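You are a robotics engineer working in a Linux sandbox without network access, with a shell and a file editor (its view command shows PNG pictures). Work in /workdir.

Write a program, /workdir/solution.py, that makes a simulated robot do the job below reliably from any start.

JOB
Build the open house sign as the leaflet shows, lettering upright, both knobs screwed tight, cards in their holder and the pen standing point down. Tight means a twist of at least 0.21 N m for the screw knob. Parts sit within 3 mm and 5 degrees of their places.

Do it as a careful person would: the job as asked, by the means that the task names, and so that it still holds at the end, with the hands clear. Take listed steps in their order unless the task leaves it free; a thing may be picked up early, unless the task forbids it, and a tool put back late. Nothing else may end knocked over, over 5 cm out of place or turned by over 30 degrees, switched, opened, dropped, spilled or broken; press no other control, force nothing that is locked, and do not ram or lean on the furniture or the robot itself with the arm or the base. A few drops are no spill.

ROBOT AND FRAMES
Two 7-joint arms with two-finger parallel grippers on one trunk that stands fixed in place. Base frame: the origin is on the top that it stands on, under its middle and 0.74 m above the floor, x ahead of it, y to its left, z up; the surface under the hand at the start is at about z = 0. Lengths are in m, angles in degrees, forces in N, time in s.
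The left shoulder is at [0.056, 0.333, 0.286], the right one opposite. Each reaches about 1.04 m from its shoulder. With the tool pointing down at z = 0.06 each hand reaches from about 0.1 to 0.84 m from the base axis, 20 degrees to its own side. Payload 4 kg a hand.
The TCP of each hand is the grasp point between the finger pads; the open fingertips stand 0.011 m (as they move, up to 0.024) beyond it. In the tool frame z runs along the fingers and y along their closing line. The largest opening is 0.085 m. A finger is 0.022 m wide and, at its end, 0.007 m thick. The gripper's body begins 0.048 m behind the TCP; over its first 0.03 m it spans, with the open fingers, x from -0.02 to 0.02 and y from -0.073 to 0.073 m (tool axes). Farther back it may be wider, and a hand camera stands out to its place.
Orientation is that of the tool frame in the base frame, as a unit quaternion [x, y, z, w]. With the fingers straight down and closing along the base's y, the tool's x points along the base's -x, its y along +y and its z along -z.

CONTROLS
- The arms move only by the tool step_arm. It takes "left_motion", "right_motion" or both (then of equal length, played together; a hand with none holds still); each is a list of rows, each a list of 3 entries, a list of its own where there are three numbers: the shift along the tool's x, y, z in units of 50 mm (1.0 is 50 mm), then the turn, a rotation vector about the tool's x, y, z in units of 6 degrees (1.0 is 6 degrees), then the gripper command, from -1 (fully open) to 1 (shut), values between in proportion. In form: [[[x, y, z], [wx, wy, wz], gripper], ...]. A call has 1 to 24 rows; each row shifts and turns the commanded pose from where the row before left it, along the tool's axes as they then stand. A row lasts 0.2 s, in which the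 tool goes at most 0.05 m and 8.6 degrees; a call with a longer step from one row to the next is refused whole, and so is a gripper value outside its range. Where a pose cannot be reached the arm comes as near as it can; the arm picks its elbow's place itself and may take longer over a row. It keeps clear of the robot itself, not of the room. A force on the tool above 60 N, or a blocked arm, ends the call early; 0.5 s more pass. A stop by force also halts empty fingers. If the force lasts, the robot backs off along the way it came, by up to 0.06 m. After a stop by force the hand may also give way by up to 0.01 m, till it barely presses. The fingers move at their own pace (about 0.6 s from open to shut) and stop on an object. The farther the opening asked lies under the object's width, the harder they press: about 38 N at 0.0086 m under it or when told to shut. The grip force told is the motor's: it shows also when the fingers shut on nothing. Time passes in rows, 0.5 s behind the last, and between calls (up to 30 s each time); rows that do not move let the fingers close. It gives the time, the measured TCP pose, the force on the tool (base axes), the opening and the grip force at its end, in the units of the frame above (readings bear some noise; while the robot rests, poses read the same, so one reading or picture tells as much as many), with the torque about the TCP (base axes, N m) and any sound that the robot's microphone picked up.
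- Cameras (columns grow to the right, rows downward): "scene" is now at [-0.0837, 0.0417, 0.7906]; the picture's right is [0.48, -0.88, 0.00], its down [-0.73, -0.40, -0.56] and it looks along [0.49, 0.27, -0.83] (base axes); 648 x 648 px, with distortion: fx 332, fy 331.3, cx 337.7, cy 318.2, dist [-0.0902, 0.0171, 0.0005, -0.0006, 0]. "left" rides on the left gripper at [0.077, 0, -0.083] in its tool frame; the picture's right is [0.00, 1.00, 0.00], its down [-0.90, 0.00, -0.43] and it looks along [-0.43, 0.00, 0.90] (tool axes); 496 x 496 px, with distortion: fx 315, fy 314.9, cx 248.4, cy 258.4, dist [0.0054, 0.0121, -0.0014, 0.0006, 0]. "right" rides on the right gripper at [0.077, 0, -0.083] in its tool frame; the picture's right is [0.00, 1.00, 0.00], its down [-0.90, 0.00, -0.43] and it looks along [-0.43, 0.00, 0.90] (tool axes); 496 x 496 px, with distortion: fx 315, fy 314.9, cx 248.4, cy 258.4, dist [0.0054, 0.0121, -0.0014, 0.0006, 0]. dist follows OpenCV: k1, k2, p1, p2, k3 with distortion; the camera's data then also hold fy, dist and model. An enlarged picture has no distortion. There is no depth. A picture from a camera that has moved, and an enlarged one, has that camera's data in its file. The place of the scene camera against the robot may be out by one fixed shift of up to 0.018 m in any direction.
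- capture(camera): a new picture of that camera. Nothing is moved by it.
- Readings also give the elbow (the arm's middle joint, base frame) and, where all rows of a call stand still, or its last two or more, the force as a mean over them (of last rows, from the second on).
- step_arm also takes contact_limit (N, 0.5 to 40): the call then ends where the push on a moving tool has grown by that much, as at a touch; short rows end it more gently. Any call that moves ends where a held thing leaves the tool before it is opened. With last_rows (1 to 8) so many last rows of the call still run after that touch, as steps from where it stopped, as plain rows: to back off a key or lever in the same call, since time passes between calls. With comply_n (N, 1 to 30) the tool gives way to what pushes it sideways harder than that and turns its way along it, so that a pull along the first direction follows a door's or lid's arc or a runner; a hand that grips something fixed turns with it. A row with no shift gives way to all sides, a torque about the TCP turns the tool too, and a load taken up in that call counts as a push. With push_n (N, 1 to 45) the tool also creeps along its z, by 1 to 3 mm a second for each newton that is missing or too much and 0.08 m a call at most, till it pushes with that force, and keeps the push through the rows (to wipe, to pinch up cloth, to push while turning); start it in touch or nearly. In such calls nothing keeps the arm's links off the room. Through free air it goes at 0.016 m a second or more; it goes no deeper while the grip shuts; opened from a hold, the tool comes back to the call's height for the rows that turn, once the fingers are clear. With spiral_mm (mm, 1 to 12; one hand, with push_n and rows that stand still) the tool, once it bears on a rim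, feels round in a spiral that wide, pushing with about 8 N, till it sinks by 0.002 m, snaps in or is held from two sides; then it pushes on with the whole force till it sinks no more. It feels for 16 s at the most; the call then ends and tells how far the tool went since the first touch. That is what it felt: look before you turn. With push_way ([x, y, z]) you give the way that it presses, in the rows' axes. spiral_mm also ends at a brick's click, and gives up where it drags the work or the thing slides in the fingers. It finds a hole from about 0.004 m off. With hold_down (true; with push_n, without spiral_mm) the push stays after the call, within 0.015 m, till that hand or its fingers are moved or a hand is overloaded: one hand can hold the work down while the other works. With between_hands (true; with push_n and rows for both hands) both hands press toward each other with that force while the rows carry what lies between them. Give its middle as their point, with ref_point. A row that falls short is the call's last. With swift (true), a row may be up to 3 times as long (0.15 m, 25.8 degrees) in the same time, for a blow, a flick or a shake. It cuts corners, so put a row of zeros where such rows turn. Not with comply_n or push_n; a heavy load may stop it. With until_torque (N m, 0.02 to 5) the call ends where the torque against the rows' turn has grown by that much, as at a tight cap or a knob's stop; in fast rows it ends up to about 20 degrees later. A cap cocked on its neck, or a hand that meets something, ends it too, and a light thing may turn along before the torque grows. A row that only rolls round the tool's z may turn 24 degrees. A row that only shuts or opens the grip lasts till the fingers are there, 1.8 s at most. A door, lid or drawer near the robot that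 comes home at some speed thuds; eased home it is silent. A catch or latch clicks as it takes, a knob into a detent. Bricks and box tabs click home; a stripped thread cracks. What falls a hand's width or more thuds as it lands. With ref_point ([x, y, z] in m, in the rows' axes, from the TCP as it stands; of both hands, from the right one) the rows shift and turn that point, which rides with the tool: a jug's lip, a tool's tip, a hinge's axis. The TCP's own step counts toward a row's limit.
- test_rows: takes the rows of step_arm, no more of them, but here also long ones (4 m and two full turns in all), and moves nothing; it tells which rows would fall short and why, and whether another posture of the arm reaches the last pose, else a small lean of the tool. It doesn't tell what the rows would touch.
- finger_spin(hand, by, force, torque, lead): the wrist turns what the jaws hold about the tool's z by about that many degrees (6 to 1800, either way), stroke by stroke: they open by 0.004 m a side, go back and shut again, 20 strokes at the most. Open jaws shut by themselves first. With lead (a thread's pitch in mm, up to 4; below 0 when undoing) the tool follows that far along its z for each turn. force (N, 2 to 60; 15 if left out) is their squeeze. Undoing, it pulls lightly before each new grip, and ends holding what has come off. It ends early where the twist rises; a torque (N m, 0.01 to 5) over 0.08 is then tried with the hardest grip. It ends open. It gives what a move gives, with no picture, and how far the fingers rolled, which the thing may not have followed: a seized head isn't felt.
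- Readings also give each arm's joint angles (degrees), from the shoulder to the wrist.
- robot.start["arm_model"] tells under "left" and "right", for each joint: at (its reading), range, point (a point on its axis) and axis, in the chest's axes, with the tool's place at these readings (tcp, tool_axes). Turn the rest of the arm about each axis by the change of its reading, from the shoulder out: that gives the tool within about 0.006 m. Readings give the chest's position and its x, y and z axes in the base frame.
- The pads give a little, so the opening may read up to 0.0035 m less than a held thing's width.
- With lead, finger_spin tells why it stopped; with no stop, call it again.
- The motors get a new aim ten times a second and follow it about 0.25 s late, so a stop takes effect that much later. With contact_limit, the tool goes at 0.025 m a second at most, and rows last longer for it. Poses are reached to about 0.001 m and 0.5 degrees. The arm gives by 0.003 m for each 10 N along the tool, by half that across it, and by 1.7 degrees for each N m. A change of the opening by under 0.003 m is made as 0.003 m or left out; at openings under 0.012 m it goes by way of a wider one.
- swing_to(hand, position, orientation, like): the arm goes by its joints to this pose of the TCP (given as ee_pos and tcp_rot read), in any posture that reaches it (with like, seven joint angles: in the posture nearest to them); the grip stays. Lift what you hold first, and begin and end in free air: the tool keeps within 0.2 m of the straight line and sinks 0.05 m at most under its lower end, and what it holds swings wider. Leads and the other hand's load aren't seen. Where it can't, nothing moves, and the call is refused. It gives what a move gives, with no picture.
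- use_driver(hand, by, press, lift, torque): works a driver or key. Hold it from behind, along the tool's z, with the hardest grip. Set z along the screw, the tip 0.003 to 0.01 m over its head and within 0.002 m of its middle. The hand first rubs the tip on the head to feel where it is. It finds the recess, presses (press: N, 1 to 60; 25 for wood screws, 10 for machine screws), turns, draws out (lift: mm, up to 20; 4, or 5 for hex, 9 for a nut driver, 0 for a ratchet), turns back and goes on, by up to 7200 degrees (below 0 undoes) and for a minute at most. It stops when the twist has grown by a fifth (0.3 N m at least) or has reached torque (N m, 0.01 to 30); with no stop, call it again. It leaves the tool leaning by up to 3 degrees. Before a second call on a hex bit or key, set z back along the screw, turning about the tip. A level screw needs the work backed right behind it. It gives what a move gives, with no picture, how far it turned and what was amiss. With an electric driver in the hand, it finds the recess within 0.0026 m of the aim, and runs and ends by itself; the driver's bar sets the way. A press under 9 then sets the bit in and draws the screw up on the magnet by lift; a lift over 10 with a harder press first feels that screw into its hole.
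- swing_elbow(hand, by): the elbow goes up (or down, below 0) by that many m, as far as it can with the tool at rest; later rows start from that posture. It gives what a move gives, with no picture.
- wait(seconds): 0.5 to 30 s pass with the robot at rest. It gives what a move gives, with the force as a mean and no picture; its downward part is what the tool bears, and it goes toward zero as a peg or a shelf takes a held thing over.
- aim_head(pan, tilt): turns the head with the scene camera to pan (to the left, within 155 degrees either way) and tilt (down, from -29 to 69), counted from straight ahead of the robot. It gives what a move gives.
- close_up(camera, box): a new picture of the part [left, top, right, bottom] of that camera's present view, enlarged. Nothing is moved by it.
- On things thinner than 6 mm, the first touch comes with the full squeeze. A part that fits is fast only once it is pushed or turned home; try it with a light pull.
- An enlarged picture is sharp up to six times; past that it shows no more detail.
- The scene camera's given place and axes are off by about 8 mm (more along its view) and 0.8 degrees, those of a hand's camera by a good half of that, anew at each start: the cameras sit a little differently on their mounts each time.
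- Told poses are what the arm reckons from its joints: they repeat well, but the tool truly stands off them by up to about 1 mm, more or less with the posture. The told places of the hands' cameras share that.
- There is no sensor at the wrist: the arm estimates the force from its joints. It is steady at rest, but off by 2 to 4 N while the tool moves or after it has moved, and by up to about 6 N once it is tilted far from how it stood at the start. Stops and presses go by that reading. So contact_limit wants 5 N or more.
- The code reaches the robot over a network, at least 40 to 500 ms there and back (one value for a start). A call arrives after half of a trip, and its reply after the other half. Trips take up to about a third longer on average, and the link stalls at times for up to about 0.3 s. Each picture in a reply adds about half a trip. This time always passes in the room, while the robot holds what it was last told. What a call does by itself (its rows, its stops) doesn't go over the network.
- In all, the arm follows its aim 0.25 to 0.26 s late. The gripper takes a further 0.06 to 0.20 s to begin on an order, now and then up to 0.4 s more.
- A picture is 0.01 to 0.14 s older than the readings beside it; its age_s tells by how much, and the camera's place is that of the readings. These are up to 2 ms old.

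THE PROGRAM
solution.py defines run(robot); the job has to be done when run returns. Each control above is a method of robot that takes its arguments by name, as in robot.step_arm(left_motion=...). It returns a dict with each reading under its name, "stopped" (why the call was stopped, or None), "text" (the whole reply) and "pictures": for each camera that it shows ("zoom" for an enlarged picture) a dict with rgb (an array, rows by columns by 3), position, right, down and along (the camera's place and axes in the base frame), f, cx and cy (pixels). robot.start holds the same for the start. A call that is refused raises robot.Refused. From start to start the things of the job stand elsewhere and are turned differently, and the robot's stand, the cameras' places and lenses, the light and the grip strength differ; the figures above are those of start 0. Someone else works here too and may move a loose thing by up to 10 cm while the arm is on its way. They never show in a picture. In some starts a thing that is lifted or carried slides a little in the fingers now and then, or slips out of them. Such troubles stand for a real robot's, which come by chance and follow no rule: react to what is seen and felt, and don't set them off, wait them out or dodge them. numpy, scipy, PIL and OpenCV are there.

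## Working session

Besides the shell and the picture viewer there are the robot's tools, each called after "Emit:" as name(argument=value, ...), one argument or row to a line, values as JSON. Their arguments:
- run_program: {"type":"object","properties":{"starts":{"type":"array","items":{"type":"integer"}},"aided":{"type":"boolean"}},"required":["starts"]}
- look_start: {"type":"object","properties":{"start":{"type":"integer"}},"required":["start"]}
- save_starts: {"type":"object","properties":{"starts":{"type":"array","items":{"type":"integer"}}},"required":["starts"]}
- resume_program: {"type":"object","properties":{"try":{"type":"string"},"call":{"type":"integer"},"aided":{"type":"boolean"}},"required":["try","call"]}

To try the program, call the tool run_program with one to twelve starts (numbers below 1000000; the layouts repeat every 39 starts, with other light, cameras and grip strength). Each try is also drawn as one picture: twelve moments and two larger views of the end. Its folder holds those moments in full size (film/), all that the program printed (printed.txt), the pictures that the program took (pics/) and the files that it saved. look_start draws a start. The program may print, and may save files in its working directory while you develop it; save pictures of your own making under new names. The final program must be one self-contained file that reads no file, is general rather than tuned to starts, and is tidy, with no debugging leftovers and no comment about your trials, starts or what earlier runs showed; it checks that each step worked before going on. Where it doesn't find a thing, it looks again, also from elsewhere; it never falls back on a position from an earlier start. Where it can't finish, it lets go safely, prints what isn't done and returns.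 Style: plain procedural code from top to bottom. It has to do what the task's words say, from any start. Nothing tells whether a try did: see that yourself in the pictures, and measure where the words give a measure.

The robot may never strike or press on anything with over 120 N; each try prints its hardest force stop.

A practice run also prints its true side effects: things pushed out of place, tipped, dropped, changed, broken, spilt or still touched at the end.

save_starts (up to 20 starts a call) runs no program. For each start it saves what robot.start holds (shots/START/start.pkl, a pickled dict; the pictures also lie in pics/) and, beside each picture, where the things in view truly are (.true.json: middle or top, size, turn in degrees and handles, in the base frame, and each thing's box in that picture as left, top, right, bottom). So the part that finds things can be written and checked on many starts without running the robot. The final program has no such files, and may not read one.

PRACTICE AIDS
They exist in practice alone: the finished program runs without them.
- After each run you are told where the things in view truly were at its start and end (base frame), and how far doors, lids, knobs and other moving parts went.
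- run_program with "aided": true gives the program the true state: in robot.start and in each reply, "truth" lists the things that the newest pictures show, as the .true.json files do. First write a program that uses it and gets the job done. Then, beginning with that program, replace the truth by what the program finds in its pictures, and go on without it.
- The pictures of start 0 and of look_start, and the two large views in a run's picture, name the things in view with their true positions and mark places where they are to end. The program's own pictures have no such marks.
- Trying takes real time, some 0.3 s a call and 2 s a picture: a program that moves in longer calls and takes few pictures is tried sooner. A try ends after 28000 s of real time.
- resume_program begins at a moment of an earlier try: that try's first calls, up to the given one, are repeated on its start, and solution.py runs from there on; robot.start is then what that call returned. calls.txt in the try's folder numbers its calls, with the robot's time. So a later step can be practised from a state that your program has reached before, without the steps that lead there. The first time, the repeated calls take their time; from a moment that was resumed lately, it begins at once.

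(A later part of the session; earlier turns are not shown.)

```bash
cd /workdir && cat src/a_geom.py src/c_arm.py src/d_parts.py
```

```text
import cv2
import numpy as np
from scipy.spatial.transform import Rotation

# ---------------------------------------------------------------- frames

X, Y, Z = np.eye(3)


def frame(p=(0, 0, 0), R=None):
    T = np.eye(4)
    T[:3, 3] = p
    if R is not None:
        T[:3, :3] = R
    return T


def turn(axis, degrees):
    return frame(R=cv2.Rodrigues(np.radians(degrees) * np.asarray(axis, float))[0])


def nudge(x):
    """Frame from a shift (m) and a rotation vector (degrees)."""
    return frame(x[:3], cv2.Rodrigues(np.radians(np.asarray(x[3:6], float)))[0])


def offset(T):
    """Shift (m) and rotation vector (degrees) of a frame."""
    return np.r_[T[:3, 3], np.degrees(Rotation.from_matrix(T[:3, :3]).as_rotvec())]


def inv(T):
    return frame(-T[:3, :3].T @ T[:3, 3], T[:3, :3].T)


def apply(T, points):
    return np.asarray(points, float) @ T[:3, :3].T + T[:3, 3]


def norm(v):
    return np.linalg.norm(v, axis=-1)


def unit(v):
    v = np.asarray(v, float)
    return v / np.maximum(norm(v), 1e-12)[..., None]


def angle(a, b):
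    return np.degrees(np.arccos(np.clip(unit(a) @ unit(b), -1, 1)))


def heading(v):
    return np.degrees(np.arctan2(v[1], v[0]))


def wrap(degrees):
    return (degrees + 180) % 360 - 180


def shifted(T, d):
    return frame(d) @ T


def about(point, T):
    """The turn T taken about a point."""
    return frame(point) @ T @ frame(-np.asarray(point))


# ---------------------------------------------------------------- edge models
# An edge is a row: two ends, the normals of its two faces, and 1 if it shows only as an outline.

def box_edges(lo, hi):
    rows = []
    for k in range(3):
        i, j = (k + 1) % 3, (k + 2) % 3
        for si in (-1, 1):
            for sj in (-1, 1):
                a = np.array(lo, float)
                a[i], a[j] = (hi if si > 0 else lo)[i], (hi if sj > 0 else lo)[j]
                b = a.copy()
                b[k] = hi[k]
                rows.append(np.r_[a, b, si * np.eye(3)[i], sj * np.eye(3)[j], 0])
    return np.array(rows)


def rim_edges(corners, z, up=Z):
    pts = np.c_[np.array(corners, float), np.full(len(corners), z)]
    return np.array([np.r_[a, b, up, up, 0] for a, b in zip(pts, np.roll(pts, -1, 0))])


def rectangle(x, y, half_x, half_y):
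    return [(x - half_x, y - half_y), (x + half_x, y - half_y), (x + half_x, y + half_y), (x - half_x, y + half_y)]


def circle(x, y, radius, sides=24):
    a = np.arange(sides) * 2 * np.pi / sides
    return np.c_[x + radius * np.cos(a), y + radius * np.sin(a)]


def lathe_edges(profile, creases=(), sides=36):
    """Edges of a body turned about z from (radius, z) points that go from foot to top."""
    a = np.arange(sides + 1) * 2 * np.pi / sides
    ring = np.c_[np.cos(a), np.sin(a), 0 * a]
    between = unit(ring[1:] + ring[:-1])
    points = [r * ring + z * Z for r, z in profile]
    faces = [unit((z1 - z0) * between + (r0 - r1) * Z) for (r0, z0), (r1, z1) in zip(profile, profile[1:])]
    faces = [np.tile(-Z, (sides, 1))] + faces + [np.tile(Z, (sides, 1))]
    rows = []
    for k, p in enumerate(points):
        rows.append(np.c_[p[:-1], p[1:], faces[k], faces[k + 1], np.full(sides, k not in creases)])
        if k:
            rows.append(np.c_[points[k - 1][:-1], p[:-1], faces[k], np.roll(faces[k], 1, 0), np.ones(sides)])
    return np.vstack(rows)


def solid(lo, hi, T=None):
    """A box as its middle's frame and its half sizes."""
    lo, hi = np.array(lo, float), np.array(hi, float)
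    middle = frame((lo + hi) / 2)
    return (middle if T is None else T @ middle), (hi - lo) / 2


def placed(T, solids):
    return [(T @ S, half) for S, half in solids]


def hidden(eye, points, solids, margin=0.0):
    """Which points lie behind one of the solids, seen from the eye."""
    out = np.zeros(len(points), bool)
    for S, half in solids:
        o = (eye - S[:3, 3]) @ S[:3, :3]
        d = (points - eye) @ S[:3, :3] + 1e-12
        t0, t1 = (-half - margin - o) / d, (half + margin - o) / d
        near, far = np.minimum(t0, t1).max(1), np.maximum(t0, t1).min(1)
        out |= (near < far) & (near < 1) & (near > 0)
    return out

# ---------------------------------------------------------------- the arm's shape and reach

SHOULDER = np.array([0.06, 0.33, 0.286])
UPPER_ARM, FOREARM, HAND, SIDESTEP = 0.4208, 0.3143, 0.3095, 0.0246
JOINT_LOW = np.array([-150, -60, 10, -105, 8, -165])
JOINT_HIGH = np.array([150, 100, 141.5, 105, 112, 165])
DOWN = turn(Y, 180)
MOUNT = frame([0.077, 0, -0.0827]) @ turn(Z, 90) @ turn(X, -25.5)
WIDEST = 0.0853
ROBOT_BODY = ([solid([-0.02, -0.048, 0], [0.02, 0.048, 0.34], frame(SHOULDER * [1, 1, 0]) @ turn(Z, a))
               for a in (0, 45, 90, 135)]
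              + [solid([-0.05, -0.045, 0], [0.06, 0.045, 0.9])])


def fingertip(width):
    """How far the fingers end beyond the TCP."""
    return np.sqrt(0.0575 ** 2 - (width / 2 - 0.0057) ** 2) - 0.033


def chain(a, b, count, xs, radius):
    """Balls along a finger's link from a to b (both given as y, z)."""
    return [(x, y, z, radius) for y, z in np.linspace(a, b, count) for x in xs]


def hand_balls(width):
    """The gripper, its camera and the wrist as balls (x, y, z, radius) in the tool's frame."""
    w, tip = width / 2, fingertip(width)
    crank = 0.8 * (1 - width / WIDEST)
    knuckle = (0.0306 + 0.0317 * np.cos(crank - 0.12), -0.0835 + 0.0317 * np.sin(crank - 0.12))
    joint = (w + 0.0257, tip - 0.052)
    finger = (chain((w, tip), (w + 0.0065, tip), 2, (-0.011, 0, 0.011), 0)
              + chain((w + 0.0033, tip - 0.007), (w + 0.0033, tip - 0.034), 4, (-0.0077, 0.0077), 0.0033)
              + chain((w + 0.008, tip - 0.011), (w + 0.008, tip - 0.035), 3, (-0.003, 0.003), 0.005)
              + chain((w + 0.016, tip - 0.044), joint, 2, (0,), 0.008)
              + chain(joint, knuckle, 5, (0,), 0.0075)
              + chain((0.046, -0.08), (0.046, -0.08), 1, (0,), 0.012)
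              + chain((w + 0.0085, tip - 0.0445), (0.0132, -0.0775), 3, (-0.0135, 0.0135), 0.006))
    side = finger + [(-0.015, 0.022, -0.08, 0.016), (0.015, 0.022, -0.08, 0.016), (0.058, 0.025, -0.175, 0.025)]
    middle = ([(0, 0, -0.1, 0.038), (0.083, 0, -0.097, 0.021), (0.055, 0, -0.112, 0.014),
               (-0.04, 0, -0.105, 0.02), (-0.04, 0, -0.128, 0.02)]
              + [(0, 0, z, 0.046) for z in (-0.135, -0.17, -0.21, -0.25)] + [(0, 0, -HAND, 0.06)])
    return np.vstack([side, np.array(side) * [1, -1, 1, 1], middle])


HAND_BALLS = np.array([hand_balls(mm / 1000) for mm in range(86)], np.float32)


def balls_at(width):
    return HAND_BALLS[np.clip(np.round(np.asarray(width) * 1000).astype(int), 0, 85)]


def clearance(tools, balls, solids, floor=0.0):
    """The least gap (up to 0.04 m) between the balls and the table or the solids, for each pose of the tool."""
    tools = tools.astype(np.float32)
    centres = balls[..., :3].astype(np.float32) @ tools[:, :3, :3].transpose(0, 2, 1) + tools[:, None, :3, 3]
    radii = np.broadcast_to(balls[..., 3], centres.shape[:2])
    least = np.minimum((centres[..., 2] - radii).min(1) - floor, 0.04)
    lo, hi = centres.min(0) - radii[0, :, None] - 0.04, centres.max(0) + radii[0, :, None] + 0.04
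    for S, half in solids:
        span = np.abs(S[:3, :3]) @ half
        near = ((lo < S[:3, 3] + span) & (hi > S[:3, 3] - span)).all(1)
        if near.any():
            q = np.abs((centres[:, near] - np.float32(S[:3, 3])) @ np.float32(S[:3, :3])) - np.float32(half)
            outside = np.maximum(q, 0)
            gaps = np.sqrt(np.einsum('nki,nki->nk', outside, outside)) - radii[:, near]
            least = np.minimum(least, np.where(gaps > 0, gaps, -1).min(1))
    return least


def turns(axis, degrees):
    return Rotation.from_rotvec(np.radians(degrees)[:, None] * axis).as_matrix()


def joints_for(tools):
    """Angles of joints 1, 2, 4, 5, 6 and 7 for poses of the tool, with the elbow up and joint 3 at zero."""
    x, y, h = (tools[:, :3, 3] - HAND * tools[:, :3, 2] - SHOULDER).T
    r = np.sqrt(np.maximum(x * x + y * y - SIDESTEP ** 2, 1e-6))
    d = np.hypot(r, h)
    lift = np.arccos(np.clip((UPPER_ARM ** 2 + d * d - FOREARM ** 2) / (2 * UPPER_ARM * d), -1, 1))
    bend = np.arccos(np.clip((d * d - UPPER_ARM ** 2 - FOREARM ** 2) / (2 * UPPER_ARM * FOREARM), -1, 1))
    j1, j2, j4 = np.degrees([np.arctan2(SIDESTEP, r) - np.arctan2(y, x), np.arctan2(r, h) - lift, bend])
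    W = turns(Y, -j2 - j4) @ turns(Z, j1) @ tools[:, :3, :3]
    j5, j6, j7 = np.degrees([np.arctan2(W[:, 1, 2], W[:, 0, 2]), np.arccos(np.clip(W[:, 2, 2], -1, 1)),
                             np.arctan2(-W[:, 2, 1], W[:, 2, 0])])
    return np.c_[j1, j2, j4, j5, j6, j7]


def tools_for(joints):
    j1, j2, j4, j5, j6, j7 = joints.T
    plane = turns(Z, -j1)
    upper, fore = plane @ turns(Y, j2), plane @ turns(Y, j2 + j4)
    tools = np.tile(np.eye(4), (len(joints), 1, 1))
    tools[:, :3, :3] = fore @ turns(Z, j5) @ turns(Y, j6) @ turns(Z, j7 + 180)
    tools[:, :3, 3] = (SHOULDER + SIDESTEP * plane[:, :, 1] + UPPER_ARM * upper[:, :, 2] + FOREARM * fore[:, :, 2]
                       + HAND * tools[:, :3, 2])
    return tools


def strain(tools):
    """Zero for poses that the arm reaches with ease, more near its limits, infinite beyond them."""
    joints = joints_for(tools)
    spare = np.minimum(joints - JOINT_LOW, JOINT_HIGH - joints) / [20, 20, 5, 30, 15, 25]
    return np.where(spare.min(1) < 0, np.inf, (np.maximum(1 - spare, 0) ** 2).sum(1))

# ---------------------------------------------------------------- the parts of the kit
# Each part's frame has z up and y along the sign, as the part stands in the finished sign.

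MAT_TOP, ROOM_ROUND_MAT = 0.008, 0.225
POST_X, POST_Y, POST_HEIGHT = 0.035, 0.098, 0.147
RECESS, PEN_HOLE = (-0.03, 0.04, -0.007), (-0.03, -0.075, -0.018)
KNOB_SHAPE = [(0.0109, 0), (0.0109, 0.0124), (0.0147, 0.016), (0.0147, 0.028), (0.0102, 0.0344), (0.005, 0.0369)]
PEN_SHAPE = [(0.0035, 0), (0.0055, 0.003), (0.0055, 0.028), (0.0055, 0.12), (0.004, 0.128)]
UPRIGHT, ON_FACE, ON_END = [np.eye(4)], [turn(Y, 90)], [turn(X, 90)]
HALF_TURNS = [np.eye(4), turn(Z, 180)]
ALL_ROUND = [turn(Z, a) for a in range(0, 360, 15)]


def grid(*axes):
    return np.stack(np.meshgrid(*axes, indexing='ij'), -1).reshape(-1, len(axes))


def steps(first, last, step):
    return np.linspace(first, last, int(np.ceil((last - first) / step - 1e-6)) + 1)


def skeleton(solids, spacing):
    """Points along the edges of solids."""
    points = []
    for S, half in solids:
        inner = grid(*(steps(-h, h, spacing) for h in half))
        points.append(apply(S, inner[(np.abs(inner) > half - 1e-9).sum(1) >= 2]))
    return np.vstack(points)


def face_points(S, half):
    """Points well within the faces of a solid."""
    shares = grid(*[[-1, -0.7, -0.25, 0.25, 0.7, 1]] * 3)
    return apply(S, shares[(np.abs(shares) == 1).sum(1) == 1] * half)


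def ways_to_grip(lo, hi, axis, points, leans, enough, seats=((0, 0, 0),)):
    """Tool poses that close across one axis of the box lo..hi, with one of its points at one of the tool's seats.

    Gives the poses, their widths, and their pad areas on the box as a share of what is enough."""
    lo, hi, across = np.array(lo), np.array(hi), np.eye(3)[axis]
    way = -Z if axis < 2 else X
    square = frame(R=np.c_[np.cross(across, way), across, way])
    attitudes = [turn(across, a) @ square @ flip @ inv(frame(seat)) for a in leans for flip in HALF_TURNS for seat in seats]
    poses = np.array([shifted(T, p + across * ((lo + hi) / 2 - p)) for p in points for T in attitudes])
    width = hi[axis] - lo[axis]
    pad = grid(steps(-0.01, 0.01, 0.002), [0], fingertip(width) - steps(0.001, 0.037, 0.002))
    spots = pad @ poses[:, :3, :3].transpose(0, 2, 1) + poses[:, None, :3, 3]
    hold = ((spots > lo) & (spots < hi)).all(2).sum(1) * 4e-6 / enough
    return poses[hold > 0.6], np.full((hold > 0.6).sum(), width), hold[hold > 0.6]


def make_kind(colour, hull, edges=None, cores=None, outline=None, grips=(), **more):
    """All that is known of a kind of part.

    hull: boxes that hold it, the main one first; cores: boxes within it; outline: the box that it looks like;
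    twins: turns that leave it the same; lookalikes: turns that leave its outline nearly the same;
    lies: how it may be found; rests: how it may be put down; rack: the boxes of the rack that it comes in;
    marks: spots of another colour; lumps: its convex pieces; bias: how much upright poses are favoured;
    skews: how far askew it may be gripped."""
    hull = [solid(*box) for box in hull]
    kind = dict(colour=colour, hull=hull, middle=hull[0][0][:3, 3], skin=skeleton(hull, 0.016),
                cores=hull if cores is None else [solid(*box) for box in cores],
                outline=solid(*outline) if outline else hull[0],
                edges=np.vstack(edges or [box_edges(S[:3, 3] - half, S[:3, 3] + half) for S, half in hull]),
                twins=UPRIGHT, lookalikes=UPRIGHT, lies=UPRIGHT, rests=[], rack=[], marks=[], lumps=[],
                bias=0.0, skews=[0])
    kind.update(more)
    kind['paint'] = [(colour, face_points(*kind['outline']))] + kind['marks']
    if grips:
        poses, widths, holds = (np.concatenate(each) for each in zip(*(ways_to_grip(*grip) for grip in grips)))
        fits = clearance(poses, balls_at(widths + 0.007), hull, -1) > 0.002
        poses, widths, holds = poses[fits], widths[fits], holds[fits]
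        sights = (kind['skin'] - (poses @ MOUNT)[:, None, :3, 3]) @ (poses @ MOUNT)[:, :3, :3]
        unseen = (sights[..., 1] < -0.77 * sights[..., 2]).any(1)
        aside = norm((poses[:, :3, 3] + 0.006 * poses[:, :3, 2] - kind['middle'])[:, :2])
        kind.update(grasps=poses, widths=widths,
                    costs=12 * np.maximum(1 - holds, 0) ** 2 + 1.5 * unseen + (aside / 0.035) ** 2)
    return kind


def base_kind():
    body = [-0.065, -0.125, -0.026], [0.065, 0.125, 0]
    holes = [rectangle(POST_X, y, 0.0073, 0.0073) for y in (-POST_Y, POST_Y)]
    holes += [circle(*PEN_HOLE[:2], 0.006), rectangle(*RECESS[:2], 0.014, 0.051)]
    return make_kind('walnut', [body], [box_edges(*body)] + [rim_edges(hole, 0) for hole in holes],
                     lookalikes=HALF_TURNS)


def leaflet_kind():
    kind = make_kind('white', [([-0.001, -0.21, 0], [0.001, 0.21, 0.31])], lies=[turn(Y, 31)])
    prop = solid([-0.001, -0.21, -0.27], [0.001, 0.21, 0], frame([0, 0, 0.31]) @ turn(Y, -38))
    kind['hull'] = kind['hull'] + [prop]
    kind['skin'] = skeleton(kind['hull'], 0.05)
    return kind


def post_kind():
    body = [-0.01, -0.01, 0], [0.01, 0.01, POST_HEIGHT]
    tenon = [-0.007, -0.007, -0.018], [0.007, 0.007, 0]
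    stud = [-0.004, -0.004, POST_HEIGHT], [0.004, 0.004, POST_HEIGHT + 0.02]
    box = box_edges(*body)
    notched = (box[:, [1, 2, 4, 5]] == [0.01, POST_HEIGHT] * 2).all(1)
    notch = [(-0.01, 0.01), (-0.005, 0.01), (-0.005, 0.004), (0.005, 0.004), (0.005, 0.01), (0.01, 0.01)]
    edges = [box[~notched], rim_edges(notch, POST_HEIGHT)[:-1], box_edges([-0.007, -0.007, -0.016], tenon[1]),
             lathe_edges([(0.004, POST_HEIGHT), (0.004, POST_HEIGHT + 0.019)], sides=16),
             [np.r_[x, 0.01, 0, x, 0.01, POST_HEIGHT - 0.01, Y, Y, 0] for x in (-0.0036, 0.0036)]]
    points = grid([0], [0], [0.13, 0.115, 0.1, 0.085])
    return make_kind('white', [body, tenon, stud], edges,
                     [body, ([-0.003, -0.003, POST_HEIGHT], [0.003, 0.003, POST_HEIGHT + 0.019])],
                     grips=[(*body, axis, points, range(-90, 91, 15), 5e-4) for axis in (0, 1)],
                     lookalikes=ALL_ROUND[::2], lies=UPRIGHT + ON_FACE, rests=ON_FACE + ON_END,
                     rack=[solid([-0.014, -0.014, -0.018], [0.014, 0.014, 0])])


def panel_kind(colour, height, sunk):
    body = [-0.003, -0.093, 0], [0.003, 0.093, height]
    points = grid([0], steps(-0.024, 0.024, 0.006), height + steps(-0.006, 0.015, 0.003))
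    return make_kind(colour, [body], grips=[(*body, 0, points, range(-24, 25, 3), 4e-4)],
                     lies=UPRIGHT + ON_FACE, rack=[solid([-0.011, -0.1, 0], [0.011, 0.1, sunk])])


def rail_kind():
    body = [-0.011, -0.118, 0], [0.011, 0.118, 0.01]
    holes = [rim_edges(circle(0, y, 0.0049), 0.01) for y in (-POST_Y, POST_Y)]
    points = grid([0], steps(-0.024, 0.024, 0.006), steps(0.006, 0.021, 0.003))
    return make_kind('white', [body], [box_edges(*body)] + holes,
                     grips=[(*body, 0, points, range(-24, 1, 6), 2.2e-4)], twins=HALF_TURNS,
                     lies=[frame(0.012 * Z)] + UPRIGHT, rests=UPRIGHT,
                     rack=[solid([-0.021, y - 0.006, -0.012], [0.021, y + 0.006, 0]) for y in (-0.059, 0.059)])


def knob_kind():
    band = [-0.015, -0.0025, 0.0155], [0.015, 0.0025, 0.0285]
    seats = grid([-0.005, 0, 0.005], [0], [0.005, 0.009, 0.013, 0.017])
    rings = [np.c_[circle(0, 0, r, 12), np.full(12, z)] for r, z in KNOB_SHAPE]
    return make_kind('brass', [([-0.015, -0.015, 0], [0.015, 0.015, 0.0373])], [lathe_edges(KNOB_SHAPE, [0])],
                     [([-0.0075, -0.0075, 0], [0.0075, 0.0075, 0.034]), ([-0.01, -0.01, 0.016], [0.01, 0.01, 0.028])],
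                     ([-0.0105, -0.0105, 0.005], [0.0105, 0.0105, 0.033]),
                     [(*band, 0, [0.022 * Z], steps(-180, 0, 7.5), 5.5e-5, seats),
                      ([-0.004, -0.004, 0], [0.004, 0.004, 0.037], 2, [0 * Z], [0], 9e-5, seats)],
                     twins=ALL_ROUND, rests=UPRIGHT + ON_END, lumps=[np.vstack(rings[:2]), np.vstack(rings[1:])],
                     skews=[0, 8, -8, 16, -16, 24, -24, 34, -34, 45, -45])


def block_grips(body):
    height, along = body[1][2], steps(-0.048, 0.048, 0.008)
    return [(*body, 0, grid([0], along, steps(height - 0.021, height + 0.009, 0.005)), steps(-75, 0, 7.5), 3.5e-4),
            (*body, 2, grid(steps(-0.015, 0.015, 0.005), along, [0]), range(0, 180, 15), 2e-4)]


def holder_kind():
    body = [-0.013, -0.05, 0], [0.013, 0.05, 0.028]
    return make_kind('black', [body], [box_edges(*body), rim_edges(rectangle(0, 0, 0.0081, 0.046), 0.028)],
                     grips=block_grips(body), bias=0.1, skews=[0, 6, -6], twins=HALF_TURNS,
                     lies=UPRIGHT + ON_END, rests=UPRIGHT + ON_END,
                     lookalikes=[turn(Y, a) for a in (0, -12, 12, -25, 25, 90, 180, 270)])


def cards_kind():
    body = [-0.007, -0.0445, 0], [0.007, 0.0445, 0.051]
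    stripe = [np.r_[side * 0.007, -0.0445, 0.047, side * 0.007, 0.0445, 0.047, side * X, side * X, 0]
              for side in (-1, 1)]
    return make_kind('white', [body], [box_edges(*body), stripe], grips=block_grips(body), twins=HALF_TURNS,
                     skews=[0, 6, -6], lies=UPRIGHT + ON_FACE + ON_END, rests=UPRIGHT + ON_FACE + ON_END,
                     lookalikes=[np.eye(4), turn(Y, 10), turn(Y, -10), turn(X, 180)],
                     marks=[('teal', grid([-0.007, 0.007], steps(-0.04, 0.04, 0.01), [0.049]))])


def pen_kind():
    barrel = [-0.0055, -0.002, 0.03], [0.0055, 0.002, 0.118]
    return make_kind('teal', [([-0.0055, -0.0055, 0], [0.0055, 0.0055, 0.128])], [lathe_edges(PEN_SHAPE, [2, 4], 24)],
                     [([-0.0038, -0.0038, 0.003], [0.0038, 0.0038, 0.12])],
                     ([-0.004, -0.004, 0.028], [0.004, 0.004, 0.126]),
                     [(*barrel, 0, grid([0], [0], [0.095, 0.11]), steps(-90, 0, 7.5), 9e-5,
                       grid([0], [0], [0.006, 0.014]))],
                     twins=ALL_ROUND, lies=UPRIGHT + ON_END, rests=ON_END, lookalikes=[np.eye(4), turn(X, 180)],
                     rack=[solid([-0.012, -0.012, 0], [0.012, 0.012, 0.022])])


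def make_kit():
    """The things of the job, in the order in which they are looked for."""
    post, knob = post_kind(), knob_kind()
    return {'mat': make_kind('grey', [([-0.14, -0.36, 0], [0.14, 0.36, MAT_TOP])]), 'base': base_kind(),
            'leaflet': leaflet_kind(), 'rail': rail_kind(), 'first post': post, 'second post': post,
            'red panel': panel_kind('red', 0.086, 0.03), 'green strip': panel_kind('green', 0.03, 0.013),
            'blue strip': panel_kind('blue', 0.03, 0.013), 'pen': pen_kind(), 'first knob': knob,
            'second knob': knob, 'holder': holder_kind(), 'cards': cards_kind()}
```

```bash
cd /workdir && cat src/e_move.py src/h_plan.py; cat dry.py
```

```text
# ---------------------------------------------------------------- moving the left arm

hand = {}    # robot, readings, aim (the commanded pose), opening, load (a part's name and its pose in the tool's frame)
things = {}  # by name: kind, pose (None while unknown) and the solids of its rack
clutter = []  # solids for whatever else stands on the table


class Trouble(Exception):
    """A step did not work."""


class NoGrip(Trouble):
    """A part lies where the fingers cannot get at it."""


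def tool_pose(side='left'):
    readings = hand['readings']
    return frame(readings[side + '_ee_pos'], Rotation.from_quat(readings[side + '_tcp_rot']).as_matrix())


def rows_along(start, path, grip, pace=0.04):
    rows = []
    for goal in path:
        shift, spin = goal[:3, 3] - start[:3, 3], offset(inv(start) @ goal)[3:]
        count = int(max(1, np.ceil(norm(shift) / pace), np.ceil(norm(spin) / 7.5)))
        for i in range(count):
            axes = (start @ nudge(np.r_[0, 0, 0, spin * i / count]))[:3, :3]
            rows.append([(axes.T @ shift / count / 0.05).tolist(), (spin / count / 6).tolist(), grip])
        start = goal
    return rows


def grip_command():
    return float(np.clip(1 - 2 * hand['opening'] / WIDEST, -1, 1))


def follow(path, pace=0.04, **options):
    """Takes the tool through the poses. Gives why it was stopped, or None."""
    rows = rows_along(hand['aim'], path, grip_command(), pace)
    for i in range(0, len(rows), 24):
        hand['readings'] = hand['robot'].step_arm(left_motion=rows[i:i + 24], **options)
        stopped = hand['readings']['stopped']
        if stopped:
            settle()
            hand['aim'] = tool_pose()
            return stopped
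    hand['aim'] = path[-1]
    return None


def move(path, **options):
    """Like follow, where the whole way has to be free."""
    stopped = follow(path, **options)
    if stopped:
        raise Trouble('the arm was stopped: ' + stopped)
    miss = offset(inv(path[-1]) @ tool_pose())
    if norm(miss[:3]) > 0.006 or norm(miss[3:]) > 2:
        raise Trouble('the arm fell short of its aim')


def settle():
    hand['readings'] = hand['robot'].wait(seconds=0.5)


def set_opening(width):
    """Opens or shuts the fingers, and gives the opening that they reach."""
    hand['opening'] = min(width, WIDEST)
    follow([hand['aim']])
    return hand['readings']['left_grip_width']


def walls():
    """The table stands in a corner: solids beyond the mat's far side and beyond its left end."""
    if things['mat']['pose'] is None:
        return []
    x, y = body_points('mat')[:, :2].max(0) + ROOM_ROUND_MAT
    return [solid([x + 0.025, -2, 0], [2, 2, 2]), solid([-2, y, 0], [2, 2, 2])]


def obstacles(*leave_out):
    """The solids that the hand has to keep clear of."""
    return ROBOT_BODY + walls() + clutter + racks() + hulls(*leave_out)


def carried_balls():
    balls = balls_at(hand['readings']['left_grip_width'])
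    if not hand['load']:
        return balls
    name, within = hand['load']
    points = apply(within, things[name]['kind']['skin'])
    return np.vstack([balls, np.c_[points, np.full(len(points), 0.001)]])


def raised(T, z):
    return shifted(T, Z * max(z - T[2, 3], 0))


def lifted(T, z):
    """The pose raised toward a height, as far as the wrist can keep the tool's attitude."""
    poses = np.array([raised(T, height) for height in steps(T[2, 3], max(z, T[2, 3]), 0.01)])
    joints = joints_for(poses)
    easy = (joints[:, 4] < 114) & (joints[:, 2] > 8) & (joints[:, 2] < 143) & (np.abs(joints[:, 3]) < 120)
    return poses[max(np.argmin(np.r_[easy, False]) - 1, 0)]


def route(goal):
    """The lowest clear way to a pose: straight up, across by the joints, in an arch if need be, straight down."""
    start, balls = hand['aim'], carried_balls()
    solids = obstacles(hand['load'] and hand['load'][0])
    best, best_gap = None, 0.003
    for arch, z in grid([0, 12, 24], steps(min(start[2, 3], goal[2, 3], 0.55), 0.56, 0.015)):
        ends = np.array([lifted(start, z), lifted(goal, z)])
        joints = joints_for(ends)
        count = 2 + int(max(np.abs(joints[1] - joints[0]).max() / 2, norm(ends[1, :3, 3] - ends[0, :3, 3]) / 0.01))
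        joints = np.linspace(*joints, count)
        joints[:, 1] -= arch * np.sin(np.linspace(0, np.pi, count))
        across = tools_for(joints)
        gap = clearance(across, balls, solids).min()
        if gap > best_gap + 0.0002 * arch and np.allclose(across[[0, -1]], ends, atol=1e-4):
            best, best_gap = [ends[0], *across[3:-2:3], ends[1]], gap
        if best_gap > 0.02:
            break
    if best is None:
        raise Trouble('there is no clear way for the arm')
    return best


def square_elbow():
    """Brings the elbow back over the arm's line, which keeps the wrist's joints where they were planned."""
    j1, j2, j4, j5, j6, j7 = joints_for(hand['aim'][None])[0].tolist()
    room = clearance(hand['aim'][None], carried_balls(), obstacles(hand['load'] and hand['load'][0]))[0]
    if abs(hand['readings']['left_joint angles'][2]) > 20 and room > 0.02:
        try:
            hand['readings'] = hand['robot'].swing_to(
                hand='left', position=hand['aim'][:3, 3].tolist(), like=[j1, j2, 0, j4, j5, j6, j7],
                orientation=Rotation.from_matrix(hand['aim'][:3, :3]).as_quat().tolist())
        except hand['robot'].Refused:
            pass


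def travel(goal):
    path = route(goal)
    if path[0][2, 3] > hand['aim'][2, 3] + 0.002:
        move(path[:1])
    move(path[1:])
    square_elbow()
    if goal[2, 3] < hand['aim'][2, 3] - 0.0001:
        move([goal], pace=0.03)


def park_right_arm():
    """Lifts the right hand, then takes it off to its own side."""
    start = tool_pose('right')
    high = raised(start, 0.38)
    rows = rows_along(start, [high, frame([0.35, -0.3, high[2, 3]], high[:3, :3])], -1)
    for i in range(0, len(rows), 24):
        hand['readings'] = hand['robot'].step_arm(right_motion=rows[i:i + 24])

# ---------------------------------------------------------------- choosing grasps and places

PICK_PLAY, RELEASE_PLAY, REGRASP_COST = 0.013, 0.009, 8.0


def make_place(pose, entry=0.0, hosts=(), aside=(0, 0, 0), cost=0.0, give=6.0, axial=False):
    """A pose for a part.

    entry: how deep it sinks into its hosts; aside: a step out from under an overhang; give: how far it may lean
    as it goes in; axial: it is to be screwed on."""
    way = [0 * Z, (entry + 0.008) * Z]
    if any(aside):
        way.append(way[-1] + 0.01 * Z + aside)
    return dict(pose=pose, entry=entry, hosts=hosts, way=np.array(way), cost=cost, give=give, axial=axial)


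def tool_costs(tools, widths, place, play, solids):
    """What it costs to have the hand at these poses, and to come and go there; infinite where it cannot be."""
    costs = 0.7 * (1 - tools[:, 2, 2] ** 2) / tools[:, 2, 2] ** 2 + 6 * tools[:, 2, 1] ** 2
    way = np.vstack([place['way'], place['way'][-1] + 0.1 * Z])
    for shift in way:
        costs += strain(shifted(tools, shift)) * (1 if shift[2] == 0 else 0.3)
    gaps = np.where(costs < np.inf, 0.04, 0)
    stops = [(way[0], 0)] + [(shift, play) for a, b in zip(way, way[1:])
                             for shift in np.linspace(a, b, 1 + int(np.ceil(norm(b - a) / 0.02)), endpoint=False)]
    for shift, wider in stops:
        live = gaps > 0.001
        if live.any():
            gaps[live] = np.minimum(gaps[live], clearance(shifted(tools[live], shift), balls_at(widths[live] + wider), solids))
    return np.where(gaps > 0.001, costs + (np.maximum(0.008 - gaps, 0) / 0.0025) ** 2, np.inf)


def place_costs(name, place, play, grasps, widths):
    """The cost of each grasp with the part at the place, and the tool's pose for it."""
    twins = np.array(things[name]['kind']['twins'])
    tools = place['pose'] @ twins[:, None] @ grasps
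    costs = np.full(tools.shape[:2], np.inf)
    fair = (tools[..., 2, 2] < (-0.96 if place['axial'] else -0.45)) & (np.abs(tools[..., 2, 1]) < 0.5)
    if fair.any():
        costs[fair] = tool_costs(tools[fair], np.broadcast_to(widths, fair.shape)[fair], place, play, obstacles(name))
        costs[fair] += norm(tools[fair][:, :3, 0] - hand['aim'][:3, 0]) * 0.4
    if place['axial']:
        costs += 50 * (1 + tools[..., 2, 2]) + 400 * norm(grasps[:, :2, 3])
    best = np.argmin(costs, 0)
    return costs.min(0) + place['cost'], tools[best, np.arange(len(grasps))]


def free_spots(name, count=6):
    """Level spots on or by the mat with room for a part and a hand, away from where the sign is built."""
    radius = norm(things[name]['kind']['hull'][0][1])
    spots = grid(steps(-0.22, 0.22, 0.01), steps(-0.45, 0.45, 0.01)) + things['mat']['pose'][:2, 3]
    within = over('mat', spots)
    spots = spots[(np.abs(within) > radius + 0.005) & (within > -radius - 0.025)]
    tools = np.array([frame([*at, z + 0.025]) @ DOWN for at, z in zip(spots, floor_at(spots))])
    solids = [(S, half) for S, half in obstacles(name) if S[2, 3] + half[2] > MAT_TOP + 0.001]
    solids.append(solid([-0.065, -0.125, 0], [0.065, 0.125, 0.2], things['base']['pose']))
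    room = clearance(tools, np.array([[0, 0, 0.01, radius + 0.005], [0, 0, -0.12, 0.06]]), solids, -1)
    merit = np.minimum(room, 0.02) + 0.01 * (floor_at(spots) > 0) - 0.05 * abs(norm(spots - SHOULDER[:2]) - 0.45)
    chosen = []
    while len(chosen) < count and merit.max() > -0.5:
        chosen.append(spots[np.argmax(merit)])
        merit[norm(spots - chosen[-1]) < 0.08] = -1
    return chosen


def resting_places(name, rests):
    kind, places = things[name]['kind'], []
    for at in free_spots(name):
        for rest in rests:
            yaws = np.arange(0, 360 / len(kind['twins']) if rest[2, 2] > 0.99 else 360, 30.0)
            cost = 2.0 * (over('mat', at) < 0) + 3 * norm(at - things[name]['pose'][:2, 3])
            places += [make_place(pose, cost=cost) for pose in resting(kind, rest, np.tile(at, (len(yaws), 1)), yaws)]
    return places


def whence(name, goals):
    """The place from which a part is to be taken."""
    thing = things[name]
    near = min(goals, key=lambda goal: norm(goal['pose'][:3, 3] - thing['pose'][:3, 3]))
    if near['hosts'] and norm(near['pose'][:2, 3] - thing['pose'][:2, 3]) < 0.015:
        sunk = max(near['pose'][2, 3] + near['entry'] - thing['pose'][2, 3], 0)
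        return make_place(thing['pose'], sunk + 0.004, aside=(near['way'][-1] - near['way'][1]) * [1, 1, 0])
    return make_place(thing['pose'], 0.035)


def add_rests(name, onward):
    """Adds places to put the part down on its way, with what it costs to get from them to a goal."""
    kind, rests = things[name]['kind'], resting_places(name, things[name]['kind']['rests'])
    at_rest = np.array([place_costs(name, rest, PICK_PLAY, kind['grasps'], kind['widths'])[0] for rest in rests])
    best = np.min(onward['costs'], 0)
    for _ in range(3):
        by_rest = at_rest + (at_rest + kind['costs'] + best).min(1, keepdims=True) + REGRASP_COST
        best = np.minimum(best, by_rest.min(0))
    onward['places'] += rests
    onward['costs'] += list(by_rest)


def plan_move(name, goals, onward):
    """Chooses a grasp and where to put the part: at a goal, or at a rest from which the goal is in reach.

    onward keeps what has been worked out about the goals and rests from call to call. Where there is no room for
    a square grip, the part is gripped askew, and the fingers turn it as they close."""
    thing, kind = things[name], things[name]['kind']
    grasps = kind['grasps'], kind['widths']
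    if not onward:
        onward.update(places=list(goals), grasp=[],
                      costs=[place_costs(name, goal, RELEASE_PLAY, *grasps)[0] for goal in goals])
    for skew in kind['skews']:
        start = whence(name, goals)
        start['pose'] = about(apply(thing['pose'], kind['middle']), turn(Z, skew)) @ thing['pose']
        costs, tools = place_costs(name, start, PICK_PLAY, *grasps)
        costs += kind['costs'] + thing['doubts']
        if np.min(costs + onward['costs']) > 3 * REGRASP_COST and len(onward['places']) == len(goals) and kind['rests']:
            add_rests(name, onward)
        totals = costs + onward['costs']
        totals[:, onward['grasp']] -= 4
        place, grasp = np.unravel_index(np.argmin(totals), totals.shape)
        if totals[place, grasp] < np.inf:
            onward['grasp'] = [grasp]
            return dict(tool=tools[grasp], grasp=grasp, start=start, place=onward['places'][place],
                        cost=totals[place, grasp])
    raise NoGrip('there is no way to grip the ' + name)


def place_for_load(places):
    """The best of the places for the part as it sits in the hand, with its pose there; None if none will do."""
    name, within = hand['load']
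    width = np.array([hand['readings']['left_grip_width']])
    options = [place_costs(name, place, RELEASE_PLAY, inv(within)[None], width) + (place,) for place in places]
    cost, tool, place = min(options, key=lambda option: option[0][0], default=([np.inf], None, None))
    return dict(place, pose=tool[0] @ within) if cost[0] < np.inf else None


def leaning_place(place):
    """The part's pose at the place, leaning within its give if the hand needs that; None if that is not enough."""
    name, within = hand['load']
    width = np.array([hand['readings']['left_grip_width']] * 5)
    leans = np.array([0, 0.5, -0.5, 1, -1]) * place['give']
    poses = np.array([about(place['pose'][:3, 3], turn(hand['aim'][:3, 1], lean)) @ place['pose'] for lean in leans])
    costs = tool_costs(poses @ inv(within), width, place, RELEASE_PLAY, obstacles(name))
    costs += 8 * (leans / place['give']) ** 2
    return poses[np.argmin(costs)] if costs.min() < np.inf else None
# dry run of planning and moving with perfect sight: python dry.py seed layouts...
exec(open('/workdir/off.py').read())
import traceback
KIT=make_kit(); W={}; LOG=[]; V='-v' in sys.argv
def truth(s):
    th={}
    for c in ['scene','left','right']:
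        for t in json.load(open(f'/workdir/shots/{s}/pics/000_{c}.true.json'))['things']: th[(t['name'],tuple(t['centre']))]=t
    return lambda n:[t for k,t in sorted(th.items()) if k[0]==n]
def centred(name,R,c): return frame(np.array(c)-R[:3,:3]@KIT[name]['middle'],R[:3,:3])
def world(s,rng):
    g=truth(s); B=np.array(g('guest pen')[0]['centre'])*[1,1,0]+[-.13,.235,0]
    w={'mat':frame(B+[.06,0,0]),'base':frame(B+[0,0,.034]),'rail':frame(B+[.135,0,.02]),'first post':frame(B+[.16,.21,.026]),'second post':frame(B+[.16,.3,.026])@turn(Z,180),
       'red panel':frame(B+[.095,.255,.008]),'green strip':frame(B+[.03,.255,.008]),'blue strip':frame(B+[-.035,.255,.008]),'pen':frame(B+[.13,-.235,.008])}
    L=(g('sign leaflet') or [dict(centre=B+[.32,0,.133],yaw=-90)])[0]
    w['leaflet']=centred('leaflet',turn(Z,L['yaw']+90)@turn(Y,31),np.array(L['centre'])-[0.018,0,0])
    for n,t in zip(('first knob','second knob'),g('screw knob')*2): w[n]=centred(n,turn(Z,rng.uniform(0,360))@turn(X,t['tilt']),t['centre'])
    for n,tn in (('holder','card holder'),('cards','business card pack')):
        t=g(tn)[0]; w[n]=centred(n,turn(Z,t['yaw']+90)@turn(Y,t['tilt']),t['centre'])
    cl=[solid([-.004,-.004,0],[.004,.004,.021],frame(B+[x,-.18,0])) for x in(-.03,.045)]+[solid([-.018,-.056,0],[.018,.056,.021],frame(B+[.045,-.285,0])),solid([-.06,-.075,0],[.06,.075,.15],frame(B+[.17,-.6,0]))]
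    return w,cl
class Fake:
    class Refused(Exception): pass
    def __init__(s,T): s.T=T; s.w=WIDEST; s.held=None; s.t=0; s.spins=0; s.start=s.read(); s.bad=set()
    def read(s,stopped=None):
        return {'left_ee_pos':s.T[:3,3].tolist(),'left_tcp_rot':Rotation.from_matrix(s.T[:3,:3]).as_quat().tolist(),'left_grip_width':s.w,'stopped':stopped,'left_joint angles':[0]*7,'t':s.t}
    def step_arm(s,left_motion,**o):
        path=[]
        for d,r,g in left_motion:
            assert norm(np.array(d))<=1.001 and (norm(np.array(r))*6<=8.6)
            s.T=s.T@nudge(np.r_[np.array(d)*.05,np.array(r)*6]); path.append(s.T); s.t+=0.2 if 'contact_limit' not in o else max(.2,norm(np.array(d))*2)
            want=(1-g)/2*WIDEST
            if g==1 and not s.held: s.held=hand['load']; s.w=things[s.held[0]]['width']; DEV['picks']+=1
            if g<1: s.held=None; s.w=want
            if s.held: W[s.held[0]]=s.T@s.held[1]
        s.t+=.5; path=np.array(path); j=joints_for(path)
        lim=np.array([[-360,-128,-147,-360,-119,-174],[360,128,147,360,119,174]])
        if ((j<lim[0])|(j>lim[1])).any() or not np.allclose(tools_for(j),path,atol=2e-3): s.bad.add('JOINTS %s %s'%(DEV['name'],j[np.argmax(((j<lim[0])|(j>lim[1])).any(1))].round()))
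        skip=(DEV['name'],)
        sol=ROBOT_BODY+walls()+racks()+[e for n in W if n not in skip for e in placed(W[n],KIT[n]['hull'])]+DEV['cl']
        if clearance(path,balls_at(s.w),sol).min()<0: s.bad.add('HIT %s %s'%(DEV['name'],path[np.argmin(clearance(path,balls_at(s.w),sol))][:3,3].round(3)))
        if 'contact_limit' in o and s.held and DEV['seat'] is not None:
            dz=DEV['seat']-W[s.held[0]][2,3]
            if dz>0: s.T=shifted(s.T,dz*Z); W[s.held[0]]=s.T@s.held[1]; return s.read('contact')
        return s.read()
    def wait(s,seconds): s.t+=seconds; return s.read()
    def finger_spin(s,**a):
        dz=W[DEV['name']][2,3]-.191; s.T=shifted(s.T,-dz*Z); W[DEV['name']][2,3]=.191; s.held=None; return s.read('torque asked')
DEV={}
def inspect(name): things[name].update(pose=W[name].copy(),sure=True); note_rack(name); return True
confirm=inspect
def measure_load(hosts=()):
    things[hand['load'][0]]['pose']=W[hand['load'][0]].copy(); return np.zeros(3)
def find_sign_again(): pass
def park_right_arm(): pass
def survey():
    for n in things: things[n]['pose']=W[n].copy(); note_rack(n)
    clutter[:]=DEV['cl']
    for n in LOOSE: locate(n)
_lower,_bring,_plan,_release=lower_into,bring,plan_move,release
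def lower_into(place,seat):
    DEV['seat']=place['pose'][2,3]+.0082*place['axial']; r=_lower(place,seat); DEV['seat']=None; return r
def bring(name,*a): DEV['name']=name; _bring(name,*a)
def plan_move(name,goals,onward):
    first=not onward; r=_plan(name,goals,onward)
    if first:
        DEV['costs'].append('%s:%.0f'%(''.join(w[0] for w in name.split()) if ' ' in name else name[:3],r['cost']))
        if V: _print(name,'cost %.1f'%r['cost'],r['tool'][:3,3],'lean %.0f cam %.0f'%(angle(r['tool'][:3,2],-Z),heading(r['tool'][:3,0])),r['place']['pose'][:3,3],'t%.0f'%angle(r['place']['pose'][:3,2],Z))
    return r
_print=print
def print(*a): LOG.append(' '.join(map(str,a)))
def dry(s,seed,change=None):
    rng=np.random.default_rng([s,seed]); w,cl=world(s,rng); W.clear(); W.update(w); LOG.clear(); things.clear(); clutter.clear()
    DEV.update(cl=cl,picks=0,name='',seat=None,costs=[])
    if change: change(rng)
    st=pickle.load(open('/workdir/shots/%d/start.pkl'%s,'rb')); robot=Fake(frame(st['left_ee_pos'],Rotation.from_quat(st['left_tcp_rot']).as_matrix())); t=time.time()
    try: run(robot)
    except Exception: traceback.print_exc()
    ok=all(things[n]['done'] for n in ORDER)
    _print(s,'OK' if ok else 'FAIL','picks',DEV['picks'],'t %.0f cpu %.0f'%(robot.t,time.time()-t),' '.join(c for c in DEV['costs'] if float(c.split(':')[1])>12),sorted(robot.bad)[:3] or '',sorted(set(LOG)) or '',flush=True)
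_mk=make_kit
def make_kit(): return KIT
if __name__=='__main__':
    args=[int(a) for a in sys.argv[1:] if a!='-v']
    for s in args[1:] or range(39): dry(s,args[0])
```

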